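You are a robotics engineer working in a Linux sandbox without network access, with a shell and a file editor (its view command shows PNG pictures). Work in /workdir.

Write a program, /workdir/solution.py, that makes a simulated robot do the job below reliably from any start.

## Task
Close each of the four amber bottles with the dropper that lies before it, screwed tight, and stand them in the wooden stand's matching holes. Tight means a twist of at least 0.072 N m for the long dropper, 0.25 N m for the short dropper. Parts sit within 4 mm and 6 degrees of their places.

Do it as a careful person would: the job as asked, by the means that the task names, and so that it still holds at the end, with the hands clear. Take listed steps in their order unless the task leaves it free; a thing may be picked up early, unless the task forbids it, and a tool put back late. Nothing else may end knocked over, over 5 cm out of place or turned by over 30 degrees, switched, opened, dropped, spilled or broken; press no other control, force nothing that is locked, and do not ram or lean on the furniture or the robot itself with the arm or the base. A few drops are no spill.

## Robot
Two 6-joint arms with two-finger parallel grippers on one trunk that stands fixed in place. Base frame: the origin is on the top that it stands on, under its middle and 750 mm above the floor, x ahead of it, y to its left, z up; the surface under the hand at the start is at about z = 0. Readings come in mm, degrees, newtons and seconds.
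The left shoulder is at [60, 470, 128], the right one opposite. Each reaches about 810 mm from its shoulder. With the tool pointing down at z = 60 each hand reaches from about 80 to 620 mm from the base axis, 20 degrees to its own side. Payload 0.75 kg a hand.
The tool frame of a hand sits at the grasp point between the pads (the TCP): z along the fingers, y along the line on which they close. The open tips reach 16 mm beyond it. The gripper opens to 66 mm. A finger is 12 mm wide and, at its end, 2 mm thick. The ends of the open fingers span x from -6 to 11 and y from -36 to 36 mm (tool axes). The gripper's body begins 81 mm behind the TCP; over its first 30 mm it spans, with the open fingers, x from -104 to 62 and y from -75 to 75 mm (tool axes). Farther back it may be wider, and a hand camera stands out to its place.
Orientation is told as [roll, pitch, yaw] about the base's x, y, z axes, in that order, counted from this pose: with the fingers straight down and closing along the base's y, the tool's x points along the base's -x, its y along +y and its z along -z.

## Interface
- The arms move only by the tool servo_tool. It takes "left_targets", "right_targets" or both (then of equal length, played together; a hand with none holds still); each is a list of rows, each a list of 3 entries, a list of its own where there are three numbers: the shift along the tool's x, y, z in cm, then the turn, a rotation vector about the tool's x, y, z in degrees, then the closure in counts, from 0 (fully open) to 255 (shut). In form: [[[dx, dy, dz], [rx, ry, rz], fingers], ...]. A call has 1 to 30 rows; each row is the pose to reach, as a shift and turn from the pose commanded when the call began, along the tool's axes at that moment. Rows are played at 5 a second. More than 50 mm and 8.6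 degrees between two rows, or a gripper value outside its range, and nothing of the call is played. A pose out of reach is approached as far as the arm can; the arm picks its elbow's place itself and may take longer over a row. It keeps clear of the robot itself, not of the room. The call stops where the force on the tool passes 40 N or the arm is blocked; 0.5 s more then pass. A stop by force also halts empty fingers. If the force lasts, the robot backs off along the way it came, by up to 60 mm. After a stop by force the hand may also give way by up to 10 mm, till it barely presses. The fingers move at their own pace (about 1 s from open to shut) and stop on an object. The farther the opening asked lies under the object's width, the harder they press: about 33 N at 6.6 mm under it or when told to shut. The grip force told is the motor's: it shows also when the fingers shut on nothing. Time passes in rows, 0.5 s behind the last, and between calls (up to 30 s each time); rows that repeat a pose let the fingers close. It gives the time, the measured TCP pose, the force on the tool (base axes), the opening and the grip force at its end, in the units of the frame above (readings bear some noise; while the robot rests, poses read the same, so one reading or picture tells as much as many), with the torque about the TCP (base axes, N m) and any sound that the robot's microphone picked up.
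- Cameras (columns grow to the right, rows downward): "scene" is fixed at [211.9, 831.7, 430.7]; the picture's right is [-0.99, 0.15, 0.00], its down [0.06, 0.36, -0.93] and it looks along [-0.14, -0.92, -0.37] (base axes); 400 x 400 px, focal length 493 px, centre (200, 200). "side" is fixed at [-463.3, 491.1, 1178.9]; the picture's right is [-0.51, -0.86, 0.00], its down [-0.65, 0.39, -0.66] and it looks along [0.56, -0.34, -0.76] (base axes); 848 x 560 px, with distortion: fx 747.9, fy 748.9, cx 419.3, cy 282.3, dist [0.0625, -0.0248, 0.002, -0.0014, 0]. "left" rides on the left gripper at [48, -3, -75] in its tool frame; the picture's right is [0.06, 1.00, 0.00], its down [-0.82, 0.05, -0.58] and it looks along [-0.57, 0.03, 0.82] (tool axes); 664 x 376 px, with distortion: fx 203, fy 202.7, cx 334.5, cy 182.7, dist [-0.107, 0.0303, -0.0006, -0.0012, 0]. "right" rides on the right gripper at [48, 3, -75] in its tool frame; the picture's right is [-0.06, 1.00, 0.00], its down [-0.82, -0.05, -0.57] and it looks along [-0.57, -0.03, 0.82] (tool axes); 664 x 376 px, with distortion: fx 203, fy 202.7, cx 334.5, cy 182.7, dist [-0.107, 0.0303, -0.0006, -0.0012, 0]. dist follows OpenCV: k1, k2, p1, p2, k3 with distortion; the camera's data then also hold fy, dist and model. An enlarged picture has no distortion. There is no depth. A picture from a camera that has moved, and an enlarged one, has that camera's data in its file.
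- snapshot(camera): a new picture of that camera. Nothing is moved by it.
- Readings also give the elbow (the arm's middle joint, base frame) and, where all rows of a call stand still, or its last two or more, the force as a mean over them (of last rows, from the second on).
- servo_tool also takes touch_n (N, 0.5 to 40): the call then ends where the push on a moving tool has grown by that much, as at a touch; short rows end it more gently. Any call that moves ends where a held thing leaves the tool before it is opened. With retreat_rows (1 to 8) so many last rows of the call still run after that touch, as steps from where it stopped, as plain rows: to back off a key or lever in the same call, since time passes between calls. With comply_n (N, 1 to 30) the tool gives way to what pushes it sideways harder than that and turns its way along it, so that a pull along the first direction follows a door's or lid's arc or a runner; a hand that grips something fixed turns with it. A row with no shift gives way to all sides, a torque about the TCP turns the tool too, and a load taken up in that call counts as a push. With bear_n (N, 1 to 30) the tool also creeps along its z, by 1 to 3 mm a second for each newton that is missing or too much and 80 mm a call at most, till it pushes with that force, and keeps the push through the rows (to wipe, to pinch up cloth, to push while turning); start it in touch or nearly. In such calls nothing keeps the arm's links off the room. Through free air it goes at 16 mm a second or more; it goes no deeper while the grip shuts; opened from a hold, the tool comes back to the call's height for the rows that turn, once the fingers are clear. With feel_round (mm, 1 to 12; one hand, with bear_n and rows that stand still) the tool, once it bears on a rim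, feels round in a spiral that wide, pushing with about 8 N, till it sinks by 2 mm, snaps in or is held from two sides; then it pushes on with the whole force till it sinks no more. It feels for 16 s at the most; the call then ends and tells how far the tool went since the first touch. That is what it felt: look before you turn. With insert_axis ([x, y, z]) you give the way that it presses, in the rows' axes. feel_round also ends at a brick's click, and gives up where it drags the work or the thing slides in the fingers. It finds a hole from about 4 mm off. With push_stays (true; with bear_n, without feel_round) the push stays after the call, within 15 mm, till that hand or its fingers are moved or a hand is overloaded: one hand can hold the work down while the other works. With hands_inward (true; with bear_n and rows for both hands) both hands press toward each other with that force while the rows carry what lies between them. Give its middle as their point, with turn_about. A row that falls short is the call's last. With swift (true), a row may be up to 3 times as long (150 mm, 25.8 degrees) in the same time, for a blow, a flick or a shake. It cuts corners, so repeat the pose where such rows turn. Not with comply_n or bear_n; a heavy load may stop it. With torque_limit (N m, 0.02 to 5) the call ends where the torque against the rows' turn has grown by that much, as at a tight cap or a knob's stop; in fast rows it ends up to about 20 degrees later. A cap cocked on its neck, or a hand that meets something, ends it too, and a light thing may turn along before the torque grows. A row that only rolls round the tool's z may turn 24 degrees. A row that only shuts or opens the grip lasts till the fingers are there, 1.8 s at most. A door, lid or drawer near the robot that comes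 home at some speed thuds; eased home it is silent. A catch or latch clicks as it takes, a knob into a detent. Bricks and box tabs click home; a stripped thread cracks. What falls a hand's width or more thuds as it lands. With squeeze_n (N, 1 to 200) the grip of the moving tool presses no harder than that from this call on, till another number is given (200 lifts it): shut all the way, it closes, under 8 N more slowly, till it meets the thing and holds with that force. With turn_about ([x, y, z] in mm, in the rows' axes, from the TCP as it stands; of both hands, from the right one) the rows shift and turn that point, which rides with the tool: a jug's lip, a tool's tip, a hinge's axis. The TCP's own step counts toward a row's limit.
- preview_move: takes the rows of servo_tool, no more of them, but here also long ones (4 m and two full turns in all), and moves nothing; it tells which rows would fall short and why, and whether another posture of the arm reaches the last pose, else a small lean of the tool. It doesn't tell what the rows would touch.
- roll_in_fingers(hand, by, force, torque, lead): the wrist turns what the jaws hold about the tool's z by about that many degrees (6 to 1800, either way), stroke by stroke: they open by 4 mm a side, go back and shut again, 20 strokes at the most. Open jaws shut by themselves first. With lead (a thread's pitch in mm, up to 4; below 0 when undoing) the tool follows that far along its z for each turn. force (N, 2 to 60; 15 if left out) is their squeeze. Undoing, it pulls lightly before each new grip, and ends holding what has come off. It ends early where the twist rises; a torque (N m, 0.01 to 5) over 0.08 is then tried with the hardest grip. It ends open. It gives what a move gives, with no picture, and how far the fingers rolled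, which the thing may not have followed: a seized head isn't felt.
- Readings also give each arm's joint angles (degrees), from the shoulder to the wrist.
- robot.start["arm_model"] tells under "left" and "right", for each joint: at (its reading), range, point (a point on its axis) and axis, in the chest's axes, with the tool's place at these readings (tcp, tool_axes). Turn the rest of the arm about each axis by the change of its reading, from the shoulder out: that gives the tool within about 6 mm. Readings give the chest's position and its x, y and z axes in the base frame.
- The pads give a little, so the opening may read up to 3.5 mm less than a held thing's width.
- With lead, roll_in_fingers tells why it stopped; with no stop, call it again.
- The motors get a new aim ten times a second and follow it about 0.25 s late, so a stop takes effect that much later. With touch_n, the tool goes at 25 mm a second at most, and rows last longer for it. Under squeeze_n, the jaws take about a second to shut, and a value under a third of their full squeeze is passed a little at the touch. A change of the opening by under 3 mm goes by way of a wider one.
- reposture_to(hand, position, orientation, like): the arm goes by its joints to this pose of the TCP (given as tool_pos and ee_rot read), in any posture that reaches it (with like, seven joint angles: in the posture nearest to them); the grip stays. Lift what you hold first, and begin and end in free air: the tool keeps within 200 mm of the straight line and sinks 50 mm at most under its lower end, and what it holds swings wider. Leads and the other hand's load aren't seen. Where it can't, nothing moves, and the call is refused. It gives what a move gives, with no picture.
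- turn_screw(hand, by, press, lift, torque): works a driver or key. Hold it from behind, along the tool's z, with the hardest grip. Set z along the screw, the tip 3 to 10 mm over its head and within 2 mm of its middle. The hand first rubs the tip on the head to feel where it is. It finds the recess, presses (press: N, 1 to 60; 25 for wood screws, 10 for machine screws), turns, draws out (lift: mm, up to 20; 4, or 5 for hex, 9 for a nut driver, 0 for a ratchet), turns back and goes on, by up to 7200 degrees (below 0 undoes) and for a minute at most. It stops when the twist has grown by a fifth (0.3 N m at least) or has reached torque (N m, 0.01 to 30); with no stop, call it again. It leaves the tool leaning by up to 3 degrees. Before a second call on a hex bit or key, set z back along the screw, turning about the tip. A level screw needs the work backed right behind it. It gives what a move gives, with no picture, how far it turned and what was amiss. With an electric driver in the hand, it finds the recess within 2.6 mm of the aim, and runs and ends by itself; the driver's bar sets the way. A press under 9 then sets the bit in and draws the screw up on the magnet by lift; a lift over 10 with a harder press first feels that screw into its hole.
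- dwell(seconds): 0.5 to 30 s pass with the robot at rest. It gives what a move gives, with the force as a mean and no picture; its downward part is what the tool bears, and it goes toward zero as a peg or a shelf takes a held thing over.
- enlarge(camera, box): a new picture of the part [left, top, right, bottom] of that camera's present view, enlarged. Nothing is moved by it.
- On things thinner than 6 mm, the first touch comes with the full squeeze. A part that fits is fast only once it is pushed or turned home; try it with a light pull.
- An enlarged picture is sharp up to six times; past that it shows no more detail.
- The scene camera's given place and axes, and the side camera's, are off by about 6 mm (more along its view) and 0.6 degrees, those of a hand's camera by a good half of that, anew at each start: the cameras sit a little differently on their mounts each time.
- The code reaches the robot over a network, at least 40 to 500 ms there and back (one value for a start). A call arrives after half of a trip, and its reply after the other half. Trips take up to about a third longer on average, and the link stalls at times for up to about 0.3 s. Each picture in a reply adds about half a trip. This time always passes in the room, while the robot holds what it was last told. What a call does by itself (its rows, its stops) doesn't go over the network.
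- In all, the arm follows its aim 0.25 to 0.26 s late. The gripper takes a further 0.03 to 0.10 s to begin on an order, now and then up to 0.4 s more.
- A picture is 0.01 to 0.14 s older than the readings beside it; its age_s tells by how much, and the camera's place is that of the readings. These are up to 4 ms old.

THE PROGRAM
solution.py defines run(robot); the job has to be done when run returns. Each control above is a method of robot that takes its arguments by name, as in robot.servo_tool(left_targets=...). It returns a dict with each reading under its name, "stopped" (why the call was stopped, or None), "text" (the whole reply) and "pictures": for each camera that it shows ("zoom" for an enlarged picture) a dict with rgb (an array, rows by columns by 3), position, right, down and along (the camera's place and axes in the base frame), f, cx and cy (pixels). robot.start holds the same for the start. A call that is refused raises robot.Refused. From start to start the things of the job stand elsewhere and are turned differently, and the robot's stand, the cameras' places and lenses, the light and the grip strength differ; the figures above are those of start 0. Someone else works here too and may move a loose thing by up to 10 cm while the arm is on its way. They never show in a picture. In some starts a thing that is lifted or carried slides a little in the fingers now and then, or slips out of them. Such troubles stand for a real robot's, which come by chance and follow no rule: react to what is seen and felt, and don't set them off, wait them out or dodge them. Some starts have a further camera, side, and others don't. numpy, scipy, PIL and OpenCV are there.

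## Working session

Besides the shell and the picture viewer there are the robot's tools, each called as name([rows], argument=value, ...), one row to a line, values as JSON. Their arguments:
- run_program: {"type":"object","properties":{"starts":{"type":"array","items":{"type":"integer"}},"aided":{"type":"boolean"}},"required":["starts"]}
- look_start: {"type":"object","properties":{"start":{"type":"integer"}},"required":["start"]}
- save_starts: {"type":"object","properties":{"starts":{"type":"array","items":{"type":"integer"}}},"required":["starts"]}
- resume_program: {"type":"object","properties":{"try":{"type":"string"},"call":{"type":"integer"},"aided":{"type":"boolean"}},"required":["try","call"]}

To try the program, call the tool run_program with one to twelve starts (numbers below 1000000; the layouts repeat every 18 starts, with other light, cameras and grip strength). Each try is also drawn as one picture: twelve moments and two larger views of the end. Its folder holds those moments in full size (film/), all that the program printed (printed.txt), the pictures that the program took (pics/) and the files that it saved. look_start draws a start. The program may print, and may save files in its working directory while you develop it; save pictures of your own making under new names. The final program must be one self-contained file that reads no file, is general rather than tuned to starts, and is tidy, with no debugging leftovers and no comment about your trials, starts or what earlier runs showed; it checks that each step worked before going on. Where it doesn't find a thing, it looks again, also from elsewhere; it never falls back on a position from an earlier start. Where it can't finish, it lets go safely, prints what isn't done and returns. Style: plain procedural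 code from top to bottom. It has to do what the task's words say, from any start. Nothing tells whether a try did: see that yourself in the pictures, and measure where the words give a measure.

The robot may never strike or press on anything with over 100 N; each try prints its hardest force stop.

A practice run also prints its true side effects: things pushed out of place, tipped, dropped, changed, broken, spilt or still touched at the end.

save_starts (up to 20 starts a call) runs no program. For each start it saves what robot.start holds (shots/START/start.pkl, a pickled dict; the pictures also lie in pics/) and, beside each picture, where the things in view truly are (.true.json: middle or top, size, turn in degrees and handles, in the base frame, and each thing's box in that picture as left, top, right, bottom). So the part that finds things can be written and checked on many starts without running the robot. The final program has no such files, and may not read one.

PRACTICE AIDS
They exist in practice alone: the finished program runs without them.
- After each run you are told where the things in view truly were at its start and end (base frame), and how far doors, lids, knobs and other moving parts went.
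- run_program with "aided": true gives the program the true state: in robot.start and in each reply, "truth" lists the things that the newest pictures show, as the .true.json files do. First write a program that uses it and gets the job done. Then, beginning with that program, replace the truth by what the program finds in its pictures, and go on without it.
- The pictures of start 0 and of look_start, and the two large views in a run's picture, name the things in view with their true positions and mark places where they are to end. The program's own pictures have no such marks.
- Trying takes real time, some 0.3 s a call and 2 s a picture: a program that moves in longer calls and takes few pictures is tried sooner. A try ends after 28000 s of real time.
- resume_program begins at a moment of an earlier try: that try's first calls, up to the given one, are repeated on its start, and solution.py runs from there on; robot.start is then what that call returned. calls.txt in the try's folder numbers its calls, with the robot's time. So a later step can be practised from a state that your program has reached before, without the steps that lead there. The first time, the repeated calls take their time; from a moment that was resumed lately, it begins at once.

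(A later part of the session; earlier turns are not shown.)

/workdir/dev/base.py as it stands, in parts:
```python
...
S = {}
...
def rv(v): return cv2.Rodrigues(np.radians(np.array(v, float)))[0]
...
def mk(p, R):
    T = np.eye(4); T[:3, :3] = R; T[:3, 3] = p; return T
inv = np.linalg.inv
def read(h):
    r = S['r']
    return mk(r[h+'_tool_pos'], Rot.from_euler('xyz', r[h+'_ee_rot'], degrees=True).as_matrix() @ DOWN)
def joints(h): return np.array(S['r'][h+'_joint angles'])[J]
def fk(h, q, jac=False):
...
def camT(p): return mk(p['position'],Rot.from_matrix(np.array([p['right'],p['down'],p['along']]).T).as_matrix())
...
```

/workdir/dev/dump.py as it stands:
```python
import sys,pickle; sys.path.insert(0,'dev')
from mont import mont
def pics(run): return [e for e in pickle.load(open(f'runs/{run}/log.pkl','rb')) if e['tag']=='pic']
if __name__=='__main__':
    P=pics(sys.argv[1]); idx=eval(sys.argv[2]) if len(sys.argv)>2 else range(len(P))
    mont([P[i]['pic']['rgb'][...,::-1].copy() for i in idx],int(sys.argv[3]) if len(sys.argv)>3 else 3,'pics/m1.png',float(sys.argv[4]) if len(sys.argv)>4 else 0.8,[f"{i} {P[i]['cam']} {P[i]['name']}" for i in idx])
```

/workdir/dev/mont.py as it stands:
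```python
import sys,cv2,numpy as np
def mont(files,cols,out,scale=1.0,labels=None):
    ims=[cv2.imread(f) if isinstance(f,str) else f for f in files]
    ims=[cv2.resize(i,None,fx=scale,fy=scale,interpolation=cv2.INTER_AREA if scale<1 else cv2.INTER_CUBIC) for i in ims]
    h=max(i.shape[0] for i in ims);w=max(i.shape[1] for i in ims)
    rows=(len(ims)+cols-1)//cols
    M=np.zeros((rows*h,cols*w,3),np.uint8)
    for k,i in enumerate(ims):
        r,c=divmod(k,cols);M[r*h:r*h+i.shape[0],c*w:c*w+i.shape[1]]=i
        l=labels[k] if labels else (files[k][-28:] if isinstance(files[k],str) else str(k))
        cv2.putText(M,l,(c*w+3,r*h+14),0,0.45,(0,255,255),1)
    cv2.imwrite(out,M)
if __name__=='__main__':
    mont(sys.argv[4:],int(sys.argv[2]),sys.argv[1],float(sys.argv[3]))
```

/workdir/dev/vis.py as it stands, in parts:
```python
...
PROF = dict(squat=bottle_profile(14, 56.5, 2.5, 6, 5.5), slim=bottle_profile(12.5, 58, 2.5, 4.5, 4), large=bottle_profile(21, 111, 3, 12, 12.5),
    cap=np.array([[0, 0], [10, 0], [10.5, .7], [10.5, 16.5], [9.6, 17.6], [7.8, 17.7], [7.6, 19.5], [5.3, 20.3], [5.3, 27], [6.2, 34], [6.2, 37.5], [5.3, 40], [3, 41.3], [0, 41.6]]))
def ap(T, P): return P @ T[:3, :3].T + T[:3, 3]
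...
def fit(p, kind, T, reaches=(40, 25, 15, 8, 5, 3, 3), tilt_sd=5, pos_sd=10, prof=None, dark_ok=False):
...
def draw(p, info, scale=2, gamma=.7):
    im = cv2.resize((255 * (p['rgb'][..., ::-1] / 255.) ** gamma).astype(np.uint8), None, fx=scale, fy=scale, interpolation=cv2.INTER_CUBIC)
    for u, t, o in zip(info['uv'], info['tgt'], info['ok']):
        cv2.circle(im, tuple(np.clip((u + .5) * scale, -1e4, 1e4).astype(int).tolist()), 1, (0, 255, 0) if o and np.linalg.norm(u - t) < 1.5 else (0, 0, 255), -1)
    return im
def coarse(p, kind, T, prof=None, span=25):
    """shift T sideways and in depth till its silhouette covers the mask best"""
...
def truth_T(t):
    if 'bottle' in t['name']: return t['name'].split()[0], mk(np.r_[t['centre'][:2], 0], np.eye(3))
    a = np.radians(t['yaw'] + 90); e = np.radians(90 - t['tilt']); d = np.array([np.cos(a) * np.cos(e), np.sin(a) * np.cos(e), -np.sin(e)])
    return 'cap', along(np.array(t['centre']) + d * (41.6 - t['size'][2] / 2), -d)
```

run_program(starts=[10,16,0], aided=true)

```text
start 10: the program ran to its end; ended at 335 s after 130 calls; force stops 0; side effects: none; picture: runs/006_start10/film.png
truly, at the start (base frame, mm): large dropper bottle middle [132.0, 72.0, 56.0], turned -143.0 degrees; slim dropper bottle middle [216.0, 175.0, 29.0], turned 126.0 degrees; squat dropper bottle middle [265.0, 3.0, 28.0], turned 32.0 degrees; squat dropper bottle middle [403.0, 15.0, 28.0], turned 51.0 degrees; long dropper middle [187.0, 250.0, 8.0], turned -77.0 degrees; short dropper middle [330.0, 274.0, 10.0], turned -135.0 degrees; short dropper middle [384.0, 153.0, 10.0], turned -127.0 degrees; short dropper middle [355.0, 58.0, 10.0], turned -68.0 degrees; perfume cap middle [513.0, 234.0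, 159.0], turned -82.0 degrees; deodorant cap middle [509.0, 58.0, 100.0], turned -94.0 degrees; wooden bottle stand middle [400.0, -310.0, 12.0], turned -90.0 degrees; perfume bottle middle [513.0, 234.0, 111.0], turned -82.0 degrees; roll-on deodorant middle [509.0, 58.0, 57.0], turned -94.0 degrees; organiser lid middle [543.0, 218.0, 121.0], turned to -0.0 degrees (shut 0.0, open 67.0); swivel mirror middle [596.0, 219.0, 239.0], turned to 124.1 degrees (shut 0.0, open 180.0); organiser top drawer middle [546.0, 219.0, 80.0], slid to 0.0 (shut 0.0, open 140.0)
truly, at the end (base frame, mm): large dropper bottle middle [132.0, 72.0, 56.0], turned -143.0 degrees; slim dropper bottle middle [216.0, 175.0, 29.0], turned 126.0 degrees; squat dropper bottle middle [265.0, 3.0, 28.0], turned 32.0 degrees; squat dropper bottle middle [403.0, 15.0, 28.0], turned 51.0 degrees; long dropper middle [187.0, 250.0, 8.0], turned -77.0 degrees; short dropper middle [330.0, 274.0, 10.0], turned -135.0 degrees; short dropper middle [384.0, 153.0, 10.0], turned -127.0 degrees; short dropper middle [355.0, 58.0, 10.0], turned -68.0 degrees; perfume cap middle [513.0, 234.0, 159.0], turned -82.0 degrees; perfume bottle middle [513.0, 234.0, 111.0], turned -82.0 degrees; swivel mirror middle [596.0, 219.0, 239.0], turned to 124.1 degrees (shut 0.0, open 180.0); organiser lid middle [543.0, 218.0, 121.0], turned to -0.0 degrees (shut 0.0, open 67.0); organiser top drawer middle [546.0, 219.0, 80.0], slid to 0.0 (shut 0.0, open 140.0)
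truly, parts that move: organiser lid turns from 0 (shut) to 67 (open) degrees: -0 at the start, -0 to -0 on the way, -0 at the end; swivel mirror turns from 0 (shut) to 180 (open) degrees: 124.1 at the start, 124.1 to 124.1 on the way, 124.1 at the end; organiser top drawer slides from 0 (shut) to 140 (open) mm: 0 at the start, 0 to 0 on the way, 0 at the end; oil pump slides from 0 (shut) to 15 (open) mm: -0 at the start, -0 to -0 on the way, -0 at the end; organiser bottom drawer slides from 0 (shut) to 140 (open) mm: 0 at the start, 0 to 0 on the way, 0 at the end
jmove right [ 52.  22.  45.  -0. 114.  52.] [  0. -21.  97.   0. 104.  -0.]
jmove left [ 49.   2.  74.  -0. 105.  49.] [ -0. -21.  97.  -0. 104.  -0.]

start 16: the program crashed; ended at 2 s after 2 calls; force stops 0; side effects: none; picture: runs/006_start16/film.png
truly, at the start (base frame, mm): large dropper bottle middle [198.0, 280.0, 56.0], turned -141.0 degrees; slim dropper bottle middle [297.0, 55.0, 29.0], turned -173.0 degrees; squat dropper bottle middle [303.0, -120.0, 28.0], turned -140.0 degrees; squat dropper bottle middle [110.0, 38.0, 28.0], turned 25.0 degrees; long dropper middle [235.0, 379.0, 8.0], turned -74.0 degrees; short dropper middle [392.0, 241.0, 10.0], turned -128.0 degrees; short dropper middle [198.0, 48.0, 10.0], turned -86.0 degrees; short dropper middle [250.0, -22.0, 10.0], turned -74.0 degrees; deodorant cap middle [509.0, 58.0, 100.0], turned -94.0 degrees; roll-on deodorant middle [509.0, 58.0, 57.0], turned -94.0 degrees; perfume cap middle [513.0, 234.0, 159.0], turned -82.0 degrees; perfume bottle middle [513.0, 234.0, 111.0], turned -82.0 degrees; organiser lid middle [543.0, 218.0, 121.0], turned to -0.0 degrees (shut 0.0, open 67.0); swivel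 mirror middle [596.0, 219.0, 239.0], turned to 124.1 degrees (shut 0.0, open 180.0); wooden bottle stand middle [400.0, -310.0, 12.0], turned -90.0 degrees; organiser top drawer middle [546.0, 219.0, 80.0], slid to 0.0 (shut 0.0, open 140.0)
truly, at the end (base frame, mm): large dropper bottle middle [198.0, 280.0, 56.0], turned -141.0 degrees; slim dropper bottle middle [297.0, 55.0, 29.0], turned -173.0 degrees; squat dropper bottle middle [303.0, -120.0, 28.0], turned -140.0 degrees; squat dropper bottle middle [110.0, 38.0, 28.0], turned 25.0 degrees; long dropper middle [235.0, 379.0, 8.0], turned -74.0 degrees; short dropper middle [392.0, 241.0, 10.0], turned -128.0 degrees; short dropper middle [198.0, 48.0, 10.0], turned -86.0 degrees; short dropper middle [250.0, -22.0, 10.0], turned -74.0 degrees; deodorant cap middle [509.0, 58.0, 100.0], turned -94.0 degrees; perfume cap middle [513.0, 234.0, 159.0], turned -82.0 degrees; perfume bottle middle [513.0, 234.0, 111.0], turned -82.0 degrees; roll-on deodorant middle [509.0, 58.0, 57.0], turned -94.0 degrees; organiser lid middle [543.0, 218.0, 121.0], turned to -0.0 degrees (shut 0.0, open 67.0); swivel mirror middle [596.0, 219.0, 239.0], turned to 124.1 degrees (shut 0.0, open 180.0); organiser top drawer middle [546.0, 219.0, 80.0], slid to 0.0 (shut 0.0, open 140.0); wooden bottle stand middle [400.0, -310.0, 12.0], turned -90.0 degrees
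truly, parts that move: organiser lid turns from 0 (shut) to 67 (open) degrees: -0 at the start, -0 to -0 on the way, -0 at the end; swivel mirror turns from 0 (shut) to 180 (open) degrees: 124.1 at the start, 124.1 to 124.1 on the way, 124.1 at the end; organiser top drawer slides from 0 (shut) to 140 (open) mm: 0 at the start, 0 to 0 on the way, 0 at the end
Traceback (most recent call last):
  File "solution.py", line 105, in run
    try: main()
         ~~~~^^
  File "solution.py", line 113, in main
    s=1 if h=='left' else -1; jmove(h,mk([300,470*s,300],orient(0,90))); shot(h,[240,95,430,200],'fing')
                              ~~~~~^^^^^^^^^^^^^^^^^^^^^^^^^^^^^^^^^^^^
  File "solution.py", line 62, in jmove
    q0 = ik(h, S['cmd'][h], joints(h)); q1 = ik(h, G, q0 if seed is None else seed)
                                             ~~^^^^^^^^^^^^^^^^^^^^^^^^^^^^^^^^^^^^
  File "solution.py", line 31, in ik
    T, Jm = fk(h, q, True)
            ~~^^^^^^^^^^^^
  File "solution.py", line 23, in fk
    R = rv(a * (q[k] - m['at'][j])); T = T @ mk(p - R @ p, R)
                ~^^^
IndexError: too many indices for array: array is 0-dimensional, but 1 were indexed

start 0: the program ran to its end; ended at 322 s after 132 calls; force stops 0; side effects: none; picture: runs/006_start0/film.png
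truly, at the start (base frame, mm): large dropper bottle middle [65.0, 204.0, 56.0], turned -177.0 degrees; slim dropper bottle middle [284.0, 280.0, 29.0], turned -142.0 degrees; squat dropper bottle middle [217.0, 357.0, 28.0], turned -135.0 degrees; squat dropper bottle middle [132.0, 9.0, 28.0], turned 111.0 degrees; long dropper middle [172.0, 251.0, 8.0], turned -80.0 degrees; short dropper middle [193.0, 118.0, 10.0], turned -137.0 degrees; short dropper middle [294.0, 105.0, 10.0], turned -108.0 degrees; short dropper middle [183.0, -111.0, 10.0], turned -111.0 degrees; oil pump middle [512.0, -520.0, 183.0], slid to -0.0 (shut 0.0, open 15.0); jojoba pump bottle middle [525.0, -520.0, 80.0], turned -90.0 degrees; small beaker middle [350.0, -550.0, 34.0], turned -60.0 degrees; wooden bottle stand middle [350.0, -360.0, 12.0], turned -90.0 degrees; small funnel middle [448.0, -653.0, 25.0], turned -50.0 degrees; glass stirring rod middle [215.0, -500.0, 3.0], turned -82.0 degrees; perfume cap middle [463.0, 184.0, 159.0], turned -82.0 degrees; large beaker middle [540.0, -685.0, 48.0], turned 110.0 degrees
truly, at the end (base frame, mm): large dropper bottle middle [65.0, 204.0, 56.0], turned -177.0 degrees; slim dropper bottle middle [284.0, 280.0, 29.0], turned -142.0 degrees; squat dropper bottle middle [217.0, 357.0, 28.0], turned -135.0 degrees; squat dropper bottle middle [132.0, 9.0, 28.0], turned 111.0 degrees; long dropper middle [172.0, 251.0, 8.0], turned -80.0 degrees; short dropper middle [193.0, 118.0, 10.0], turned -137.0 degrees; short dropper middle [294.0, 105.0, 10.0], turned -108.0 degrees; short dropper middle [183.0, -111.0, 10.0], turned -111.0 degrees; perfume cap middle [463.0, 184.0, 159.0], turned -82.0 degrees; perfume bottle middle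 [463.0, 184.0, 111.0], turned -82.0 degrees; swivel mirror middle [546.0, 169.0, 239.0], turned to 124.1 degrees (shut 0.0, open 180.0); organiser lid middle [493.0, 168.0, 121.0], turned to -0.0 degrees (shut 0.0, open 67.0); organiser top drawer middle [496.0, 169.0, 80.0], slid to 0.0 (shut 0.0, open 140.0)
truly, parts that move: oil pump slides from 0 (shut) to 15 (open) mm: -0 at the start, -0 to -0 on the way, -0 at the end; swivel mirror turns from 0 (shut) to 180 (open) degrees: 124.1 at the start, 124.1 to 124.1 on the way, 124.1 at the end; organiser lid turns from 0 (shut) to 67 (open) degrees: -0 at the start, -0 to -0 on the way, -0 at the end; organiser top drawer slides from 0 (shut) to 140 (open) mm: 0 at the start, 0 to 0 on the way, 0 at the end; organiser bottom drawer slides from 0 (shut) to 140 (open) mm: 0 at the start, 0 to 0 on the way, 0 at the end
jmove right [  0.  -2.  79.  -0. 104.   0.] [ -0. -21.  97.   0. 104.  -0.]
jmove left [ 25. -15.  92.  -0. 104.  25.] [  0. -21.  97.   0. 104.  -0.]
```

```bash
cd /workdir; awk 'NR>12 && NR<26' runs/006_start10/moves.txt | cut -c1-150; cat > dev/a6.py <<'E'
import sys; sys.path.insert(0,'dev')
from vis import *
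from dump import *
np.set_printoptions(precision=1,suppress=True,linewidth=200)
OUT={}
for run,s in(('006_start10',10),('006_start0',0)):
    P=pics(run); st=pickle.load(open(f'shots/{s}/start.pkl','rb')); S.update(model=st['arm_model'],chest=np.array(st['chest position']))
    obs=[];ims=[]
    for e in P:
        if 'dropper' not in e['name']: continue
        p=e['pic']; Cm=camT(p); t=[t for t in P[0]['truth']+e['truth'] if t['name']+str(t['centre'])==e['name']][0]
        kind,W=truth_T(t); T0=inv(Cm)@W
        T,info=fit(p,kind,coarse(p,kind,T0,span=50),reaches=(10,8,5,3,3))
        S['r']=e['r']; h=e['cam']
        if info['good']>.7: obs.append(dict(h=h,q=joints(h),X=inv(read(h))@Cm,T=T,W=W,kind=kind,p=p,key=e['name'],R=read(h)))
        ims.append(draw(p,info,.5))
    print(run,len(ims),len(obs)); OUT[s]=obs
    mont(ims,6,f'pics/m{s}.png',1)
pickle.dump(OUT,open('dev/obs.pkl','wb'))
E
python3 dev/a6.py
cat > dev/a7.py <<'E'
import sys; sys.path.insert(0,'dev')
from vis import *
np.set_printoptions(precision=1,suppress=True,linewidth=200)
OUT=pickle.load(open('dev/obs.pkl','rb'))
for s,obs in OUT.items():
    st=pickle.load(open(f'shots/{s}/start.pkl','rb')); S.update(model=st['arm_model'],chest=np.array(st['chest position']))
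    for h in('left','right'):
        O=[o for o in obs if o['h']==h]
        def res(x,show=False):
            r=[]
            for o in O:
                C=fk(h,o['q']+x[:6])@mk(x[6:9],np.eye(3))@o['X']@mk([0,0,0],rv(x[9:12])); T=inv(C)@o['W']; m=np.array([0,0,PROF[o['kind']][-1,1]/2])
                a,b=ap(T,m),ap(o['T'],m); d=np.linalg.norm(b); e=a-b; dep=e@b/d; lat=e-dep*b/d; ax=np.degrees(T[:3,2]-o['T'][:3,2])
                r+=[*lat/1.,dep/(d*.03),*ax/(4 if o['kind']=='cap' else 1.5)]
                if show: print('   ',o['kind'],o['q'].round(),'d',round(d),'lat',lat,'dep%',round(100*dep/d,1),'ax',ax)
            return np.r_[r,x[:6]/5,x[6:9]/4,x[9:]/.4]
        o=least_squares(res,np.zeros(12),loss='soft_l1'); print(s,h,len(O),'dq',o.x[:6],'cam',o.x[6:9],o.x[9:]); res(o.x,s==10)
E
python3 dev/a7.py
```

```text
right [ 46.   8.  89. -17. 104.   5.] [  46.   -6.  107.   33.   38. -159.] err [-0.1  0.4  0.1  0.   0.1  0. ] 24 7.2
right [  46.   -6.  107.   33.   38. -159.] [ 11. -29. 122.   6.  56. -46.] err [-0.6 -0.   0.5  1.6 -0.6 -1.1] 17 5.5
right [ 11. -29. 122.   6.  56. -46.] [ 46. -10. 117.   0.  17. 126.] err [ 0.1 -0.5  0.5 -0.6  0.2  1. ] 19 5.9
right [ 46. -10. 117.  -0.  17. 126.] [ 73.  -9. 130.   0. -19.  50.] err [-0.2 -0.5 -0.4  0.   0.5 -0.2] 12 4.0
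right [ 73.  -9. 130.   0. -19.  50.] [ 76.  -7. 131.  34. -32. 144.] err [-0.  -0.5 -0.   0.2 -0.1 -0.6] 16 6.9
right [ 76.  -7. 131.  34. -32. 144.] [  78.   -9.  108.  167.  -28. -106.] err [ 0.4  0.5  0.8 -1.4 -0.1  1.3] 18 5.8
right [  78.   -9.  108.  167.  -28. -106.] [ 74.  10. 113.  11. -18.  73.] err [ 0.1 -0.6 -0.1 -0.3  0.2  0. ] 10 3.8
right [ 74.  10. 113.  11. -18.  73.] [ 66.  18. 103.  -4. -25. -71.] err [ 0.  -0.4  0.3 -0.3  0.3  0.3] 19 6.5
right [ 66.  18. 103.  -4. -25. -71.] [  39.  -25.  130. -151.  -50.  125.] err [-0.  -0.   0.2  0.6  0.3 -0.5] 20 6.1
right [  39.  -25.  130. -151.  -50.  125.] [ 38. -10. 136. -32. -25. -16.] err [-0.1 -0.6 -0.3 -0.8 -0.1  0.9] 12 4.5
right [ 38. -10. 136. -32. -25. -16.] [ 38. -25.  85.   0. -25.   0.] err [-0.5 -0.6  1.2 -0.4 -0.1  1.1] 16 5.2
right [ 37. -25.  85.  -0. -25.   0.] [  0. -25.  95.   0. 100.   0.] err [  29.3   -0.7   -6.6   -5.2 -100.3    6.2] 17 2.5
left [ -0. -21.  97.  -0. 104.  -0.] [ 72. -16. 103.   6.  81. 124.] err [-0.2 -0.6  0.2 -0.5  0.1 -0.1] 11 3.6
006_start10 43 38
006_start0 43 37
10 left 22 dq [ 1.7  1.2 -1.  -4.4 -0.6  4.2] cam [-1.  -3.6  3.5] [0.  0.5 0.3]
    slim [ 71. -16. 103.   5.  81. 124.] d 330 lat [ 1.6 -1.8 -0.3] dep% -3.4 ax [-2.4  5.1  2.5]
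    squat [ 50.  -4. 104.   9.  64. -49.] d 308 lat [-0.6 -0.2 -0.1] dep% -1.4 ax [-0.2 -0.3 -0.5]
    slim [ 68. -15. 107.   0.  94. 118.] d 281 lat [ 1.8 -0.3  0.4] dep% -2.9 ax [-2.3  2.3  1.7]
    cap [ 68. -15. 107.   0.  94. 118.] d 295 lat [-3.1 -0.   0.3] dep% -3.0 ax [-2.8  0.2 -4.2]
    slim [ 70. -26. 126.  -8.  75. -10.] d 270 lat [-0.6 -0.2 -0.1] dep% -4.3 ax [-0.7 -1.9 -1.9]
    cap [ 70. -26. 126.  -8.  75. -10.] d 246 lat [1.2 2.2 1.5] dep% -2.6 ax [ 1.   3.7 -2. ]
    cap [ 70. -26. 126.  -8.  75. -10.] d 298 lat [0.2 1.1 0.5] dep% -2.2 ax [ 0.8 -3.4  2.2]
    cap [ 68. -18. 117. -12.  56.  14.] d 316 lat [0.2 0.5 0.2] dep% -1.2 ax [ 0.4 -4.   1.4]
    squat [ 59.  -0. 103.  14.  62.  -1.] d 258 lat [ 0.6 -0.4 -0.1] dep% -1.0 ax [ 0.1 -0.3 -0.4]
    slim [ 74.  -2. 101.  -6.  88. 126.] d 243 lat [ 0.4 -2.5 -1. ] dep% -1.5 ax [-1.5  7.1  6.5]
    slim [ 53.  -5.  91.  24. 101. 159.] d 314 lat [-0.   2.4  1.3] dep% -3.0 ax [-3.   4.5  1.6]
    squat [ 65.  -3. 114.   5.  20. 125.] d 309 lat [-0.1  0.9 -0.1] dep% -1.4 ax [ 0.2  0.2 -0.1]
    cap [ 65.  -3. 114.   5.  20. 125.] d 290 lat [ 0.1  1.1 -0.2] dep% -2.4 ax [ 2.4 -0.6  4.3]
    cap [ 74. -12. 114.   9.  78. 121.] d 270 lat [-2.2 -0.3  0.1] dep% -3.1 ax [-1.  -3.7  3.1]
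    cap [  56.  -18.  114.   12.   75. -124.] d 286 lat [ 0.6 -1.1 -0.1] dep% -1.8 ax [ 2.1 -1.7  2.3]
    cap [ 58. -31. 126.  19.  67.  21.] d 264 lat [-1.2  0.5  0.9] dep% -2.5 ax [-2.7  3.3 -1.2]
    large [ 66. -13. 109.   2.  76. -67.] d 275 lat [-0.5 -1.2 -0. ] dep% -1.7 ax [-0.4 -0.6 -0.5]
    slim [ 49. -14. 102.  12.  67.  92.] d 324 lat [ 1.  -0.4 -0.8] dep% -2.9 ax [ 2.2  2.2 -0.2]
    large [ 68.  -4. 106.  -0.  68. -82.] d 231 lat [-0.2  0.2 -0. ] dep% -0.0 ax [0.2 0.1 0.1]
    squat [ 68.  -4. 106.  -0.  68. -82.] d 272 lat [-1.3 -0.9  0.3] dep% -0.8 ax [0.2 0.5 0.4]
    squat [ 74. -20. 124. 104. -45.  99.] d 414 lat [ 1.3 -0.2  0. ] dep% -2.1 ax [-0.6  0.6 -0.7]
    squat [ 65.  14.  58. 164. -67.  11.] d 431 lat [-2.9  0.2 -0.2] dep% -2.7 ax [-7.6 -2.7  0.6]
10 right 16 dq [-1.1  0.2 -0.1  2.2  1.5  2. ] cam [ 7.9  2.1 -8.1] [ 0.  -0.4 -0.2]
    squat [ 72.  14.  82.  -5.  60. 119.] d 330 lat [ 0.3 -1.6 -0.1] dep% -0.8 ax [ 0.1 -0.3 -0.1]
    cap [ 72.  14.  82.  -5.  60. 119.] d 309 lat [ 0.8 -0.9 -0.3] dep% -0.7 ax [-2.5 -1.1  5.2]
    cap [  66.   10.  101.  -20.   27. -149.] d 332 lat [-0.   0.5  0.2] dep% -3.8 ax [-0.   0.7 -1. ]
    large [ 62.  27.  49.  20. 100. -93.] d 338 lat [ 1.5 -0.2  0. ] dep% -1.4 ax [-0.1 -0.4 -0.6]
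    cap [ 66.  -7. 125.  43.  21. -39.] d 322 lat [-0.4  0.5 -0. ] dep% -0.8 ax [ 0.  -1.5  0.8]
    squat [ 61.  -1. 102.  35.  38. 117.] d 318 lat [-0.8 -0.1  0. ] dep% -1.2 ax [ 4.4 -5.1  1.3]
    large [  49.   -2.  107.   46.   56. -152.] d 341 lat [0.6 0.4 0.1] dep% -0.8 ax [-0.1  0.1  0.3]
    squat [ 46. -10. 117.  -1.  17. 127.] d 344 lat [ 1.2 -2.2 -0.5] dep% -1.4 ax [-0.4  0.4 -0.4]
    cap [ 72.  -9. 130.   0. -18.  50.] d 427 lat [-0.1 -0.1 -0.1] dep% -3.8 ax [ 1.9  2.2 -4. ]
    cap [ 76.  -8. 131.  35. -32. 144.] d 451 lat [0.5 0.1 0. ] dep% -3.2 ax [-0.3  0.4 -3.5]
    squat [  78.   -9.  109.  165.  -28. -105.] d 317 lat [-0.2  1.1  0.3] dep% 0.2 ax [0.1 0.1 0.4]
    cap [ 74.  10. 113.  11. -18.  73.] d 408 lat [-1.1  0.5 -0.1] dep% -4.7 ax [ 1.   0.7 -2.9]
    cap [ 66.  18. 103.  -4. -25. -71.] d 371 lat [-0.   0.6  0.3] dep% -2.5 ax [-1.4  2.6 -1. ]
    squat [  39.  -25.  130. -151.  -50.  124.] d 383 lat [-0.8 -0.3  0. ] dep% -4.1 ax [-0.9 -1.  -3.9]
    cap [  39.  -25.  130. -151.  -50.  124.] d 436 lat [-0.5 -0.3 -0.1] dep% -1.1 ax [ 2.1 -2.   3.3]
    cap [ 38. -10. 136. -33. -25. -15.] d 474 lat [-0.1  0.1  0.2] dep% -2.0 ax [-0.5  3.3 -4.1]
0 left 21 dq [ 0.4  0.9 -0.5 -1.9  0.2 -6.3] cam [-2.3  1.9  1.5] [-0.1  0.   0. ]
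0 right 16 dq [-0.4 -0.2 -0.1 -0.6  1.6 -3.7] cam [ 1.9 -0.7  0.1] [0.1 0.2 0.1]
```

```bash
cd /workdir; ls; ls dev runs; cat dev/base.py
```

```text
dev
pics
runs
shots
solution.py
start0
dev:
a2.py
a3.py
a4.py
a5.py
a6.py
a7.py
base.py
dump.py
e2.py
e3.py
e4.py
fits.pkl
lay.py
model.pkl
mont.py
obs.pkl
vis.py

runs:
002_start1
003_start0
004_start0
004_start11
004_start9
005_start10
005_start14
006_start0
006_start10
006_start16
import time, pickle
import numpy as np
import cv2
from scipy.spatial.transform import Rotation as Rot
DOWN = np.diag([-1., 1, -1])
J = [0, 1, 3, 4, 5, 6]
S = {}
LOG = []
def rv(v): return cv2.Rodrigues(np.radians(np.array(v, float)))[0]
def vec(R): return Rot.from_matrix(R).as_rotvec(degrees=True)
def mk(p, R):
    T = np.eye(4); T[:3, :3] = R; T[:3, 3] = p; return T
inv = np.linalg.inv
def read(h):
    r = S['r']
    return mk(r[h+'_tool_pos'], Rot.from_euler('xyz', r[h+'_ee_rot'], degrees=True).as_matrix() @ DOWN)
def joints(h): return np.array(S['r'][h+'_joint angles'])[J]
def fk(h, q, jac=False):
    m = S['model'][h]; T = np.eye(4); T[:3, 3] = S['chest']; ax = []; pt = []
    for k, j in enumerate(J):
        a = np.array(m['axis'][j]); a /= np.linalg.norm(a); p = np.array(m['point'][j])
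        ax.append(T[:3, :3] @ a); pt.append(T[:3, :3] @ p + T[:3, 3])
        R = rv(a * (q[k] - m['at'][j])); T = T @ mk(p - R @ p, R)
    T = T @ mk(m['tcp'], Rot.from_matrix(np.array(m['tool_axes']).T).as_matrix())
    if not jac: return T
    ax = np.array(ax)
    return T, np.vstack([np.radians(np.cross(ax, T[:3, 3] - np.array(pt))).T, ax.T])
def ik(h, G, q):
    q = np.array(q, float); W = np.array([1, 1, 1, 4, 4, 4.])
    for _ in range(60):
        T, Jm = fk(h, q, True)
        e = np.r_[G[:3, 3] - T[:3, 3], vec(G[:3, :3] @ T[:3, :3].T)] * W
        if np.abs(e).max() < 0.01: return q
        A = Jm * W[:, None]
        d = np.linalg.solve(A.T @ A + 0.01 * np.eye(6), A.T @ e)
        q += d / max(1, np.abs(d).max() / 20)
    return None
def setup(robot):
    S.update(robot=robot, r=robot.start, model=robot.start.get('arm_model') or pickle.load(open('/workdir/dev/model.pkl','rb')), chest=np.array(robot.start['chest position']))
    S['cmd'] = {h: read(h) for h in ('left', 'right')}; S['g'] = {h: 0 if S['r'][h+'_gripper_width']>60 else 255 for h in ('left', 'right')}
def note(r, tag=''):
    S['r'] = r
    LOG.append(dict(tag=tag, cmd={k: v.copy() for k, v in S['cmd'].items()}, **{k: v for k, v in r.items() if k != 'pictures'}))
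def play(h, poses, g=None, **kw):
    if g is not None: S['g'][h] = g
    while poses:
        part, poses = poses[:18], poses[18:]
        rows = []
        for P in part:
            D = inv(S['cmd'][h]) @ P
            rows.append([(D[:3, 3] / 10).tolist(), vec(D[:3, :3]).tolist(), S['g'][h]])
        r = S['robot'].servo_tool(**{h + '_targets': rows}, **kw)
        S['cmd'][h] = part[-1]; note(r, 'play')
        if r['stopped']:
            print('stopped', h, r['stopped']); S['cmd'][h] = read(h); break
    return r
def line(h, G, step=30, **kw):
    A = S['cmd'][h]; w = vec(G[:3, :3] @ A[:3, :3].T); d = G[:3, 3] - A[:3, 3]
    n = int(max(np.linalg.norm(d) / step, np.linalg.norm(w) / 8)) + 1
    return play(h, [mk(A[:3, 3] + d * k / n, rv(w * k / n) @ A[:3, :3]) for k in range(1, n + 1)], **kw)
def jmove(h, G, seed=None, **kw):
    q0 = ik(h, S['cmd'][h], joints(h)); q1 = ik(h, G, q0 if seed is None else seed)
    print('jmove', h, q0.round(), q1.round())
    for n in range(1, 200):
        P = [fk(h, q0 + (q1 - q0) * k / n) for k in range(n + 1)]
        if all(np.linalg.norm(a[:3, 3] - b[:3, 3]) < 40 and np.linalg.norm(vec(a[:3, :3].T @ b[:3, :3])) < 8.3 for a, b in zip(P, P[1:])): break
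    return play(h, P[1:], **kw)
def orient(az, pitch, roll=0):
    """tool pointing along azimuth az, pitch degrees under the horizontal"""
    return rv([0, 0, az]) @ rv([0, pitch - 90, 0]) @ DOWN @ rv([0, 0, roll])
def shot(cam, box=None, tag=''):
    r = S['robot'].snapshot(camera=cam) if box is None else S['robot'].enlarge(camera=cam, box=[float(b) for b in box])
    p = r['pictures'][cam if box is None else 'zoom']
    LOG.append(dict(tag='pic', name=tag, cam=cam, box=box, pic=p, truth=r.get('truth'), r={k: v for k, v in S['r'].items() if k not in ('pictures', 'text')}, cmd={k: v.copy() for k, v in S['cmd'].items()}))
    return p
def save(): pickle.dump(LOG, open('log.pkl', 'wb'))
def truth(name): return [t for t in S['robot'].start['truth'] if t['name'] == name]
def camT(p): return mk(p['position'],Rot.from_matrix(np.array([p['right'],p['down'],p['along']]).T).as_matrix())
def zoom_at(h,X,half,tag=''):
    """zoom on world point X (read frame), half-height of the view in px"""
    p=S['robot'].start['pictures'].get(h) or S['pics'][h]
    if h in('left','right'):
        s=1 if h=='left' else -1
        C=read(h)@mk([48,-3*s,-75],Rot.from_matrix(np.array([[.06*s,1,0],[-.82,.05*s,-.575],[-.57,.03*s,.82]]).T).as_matrix())
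    else: C=camT(p)
    x=(inv(C)@np.r_[X,1])[:3]
    u=cv2.projectPoints(x[None],np.zeros(3),np.zeros(3),np.array([[p['f'],0,p['cx']],[0,p.get('fy',p['f']),p['cy']],[0,0,1]]),np.array(p.get('dist',np.zeros(5)),float))[0].ravel()
    H,W=p['rgb'].shape[:2]
    return shot(h,[max(0,u[0]-half),max(0,u[1]-half),min(W,u[0]+half),min(H,u[1]+half)],tag)
```

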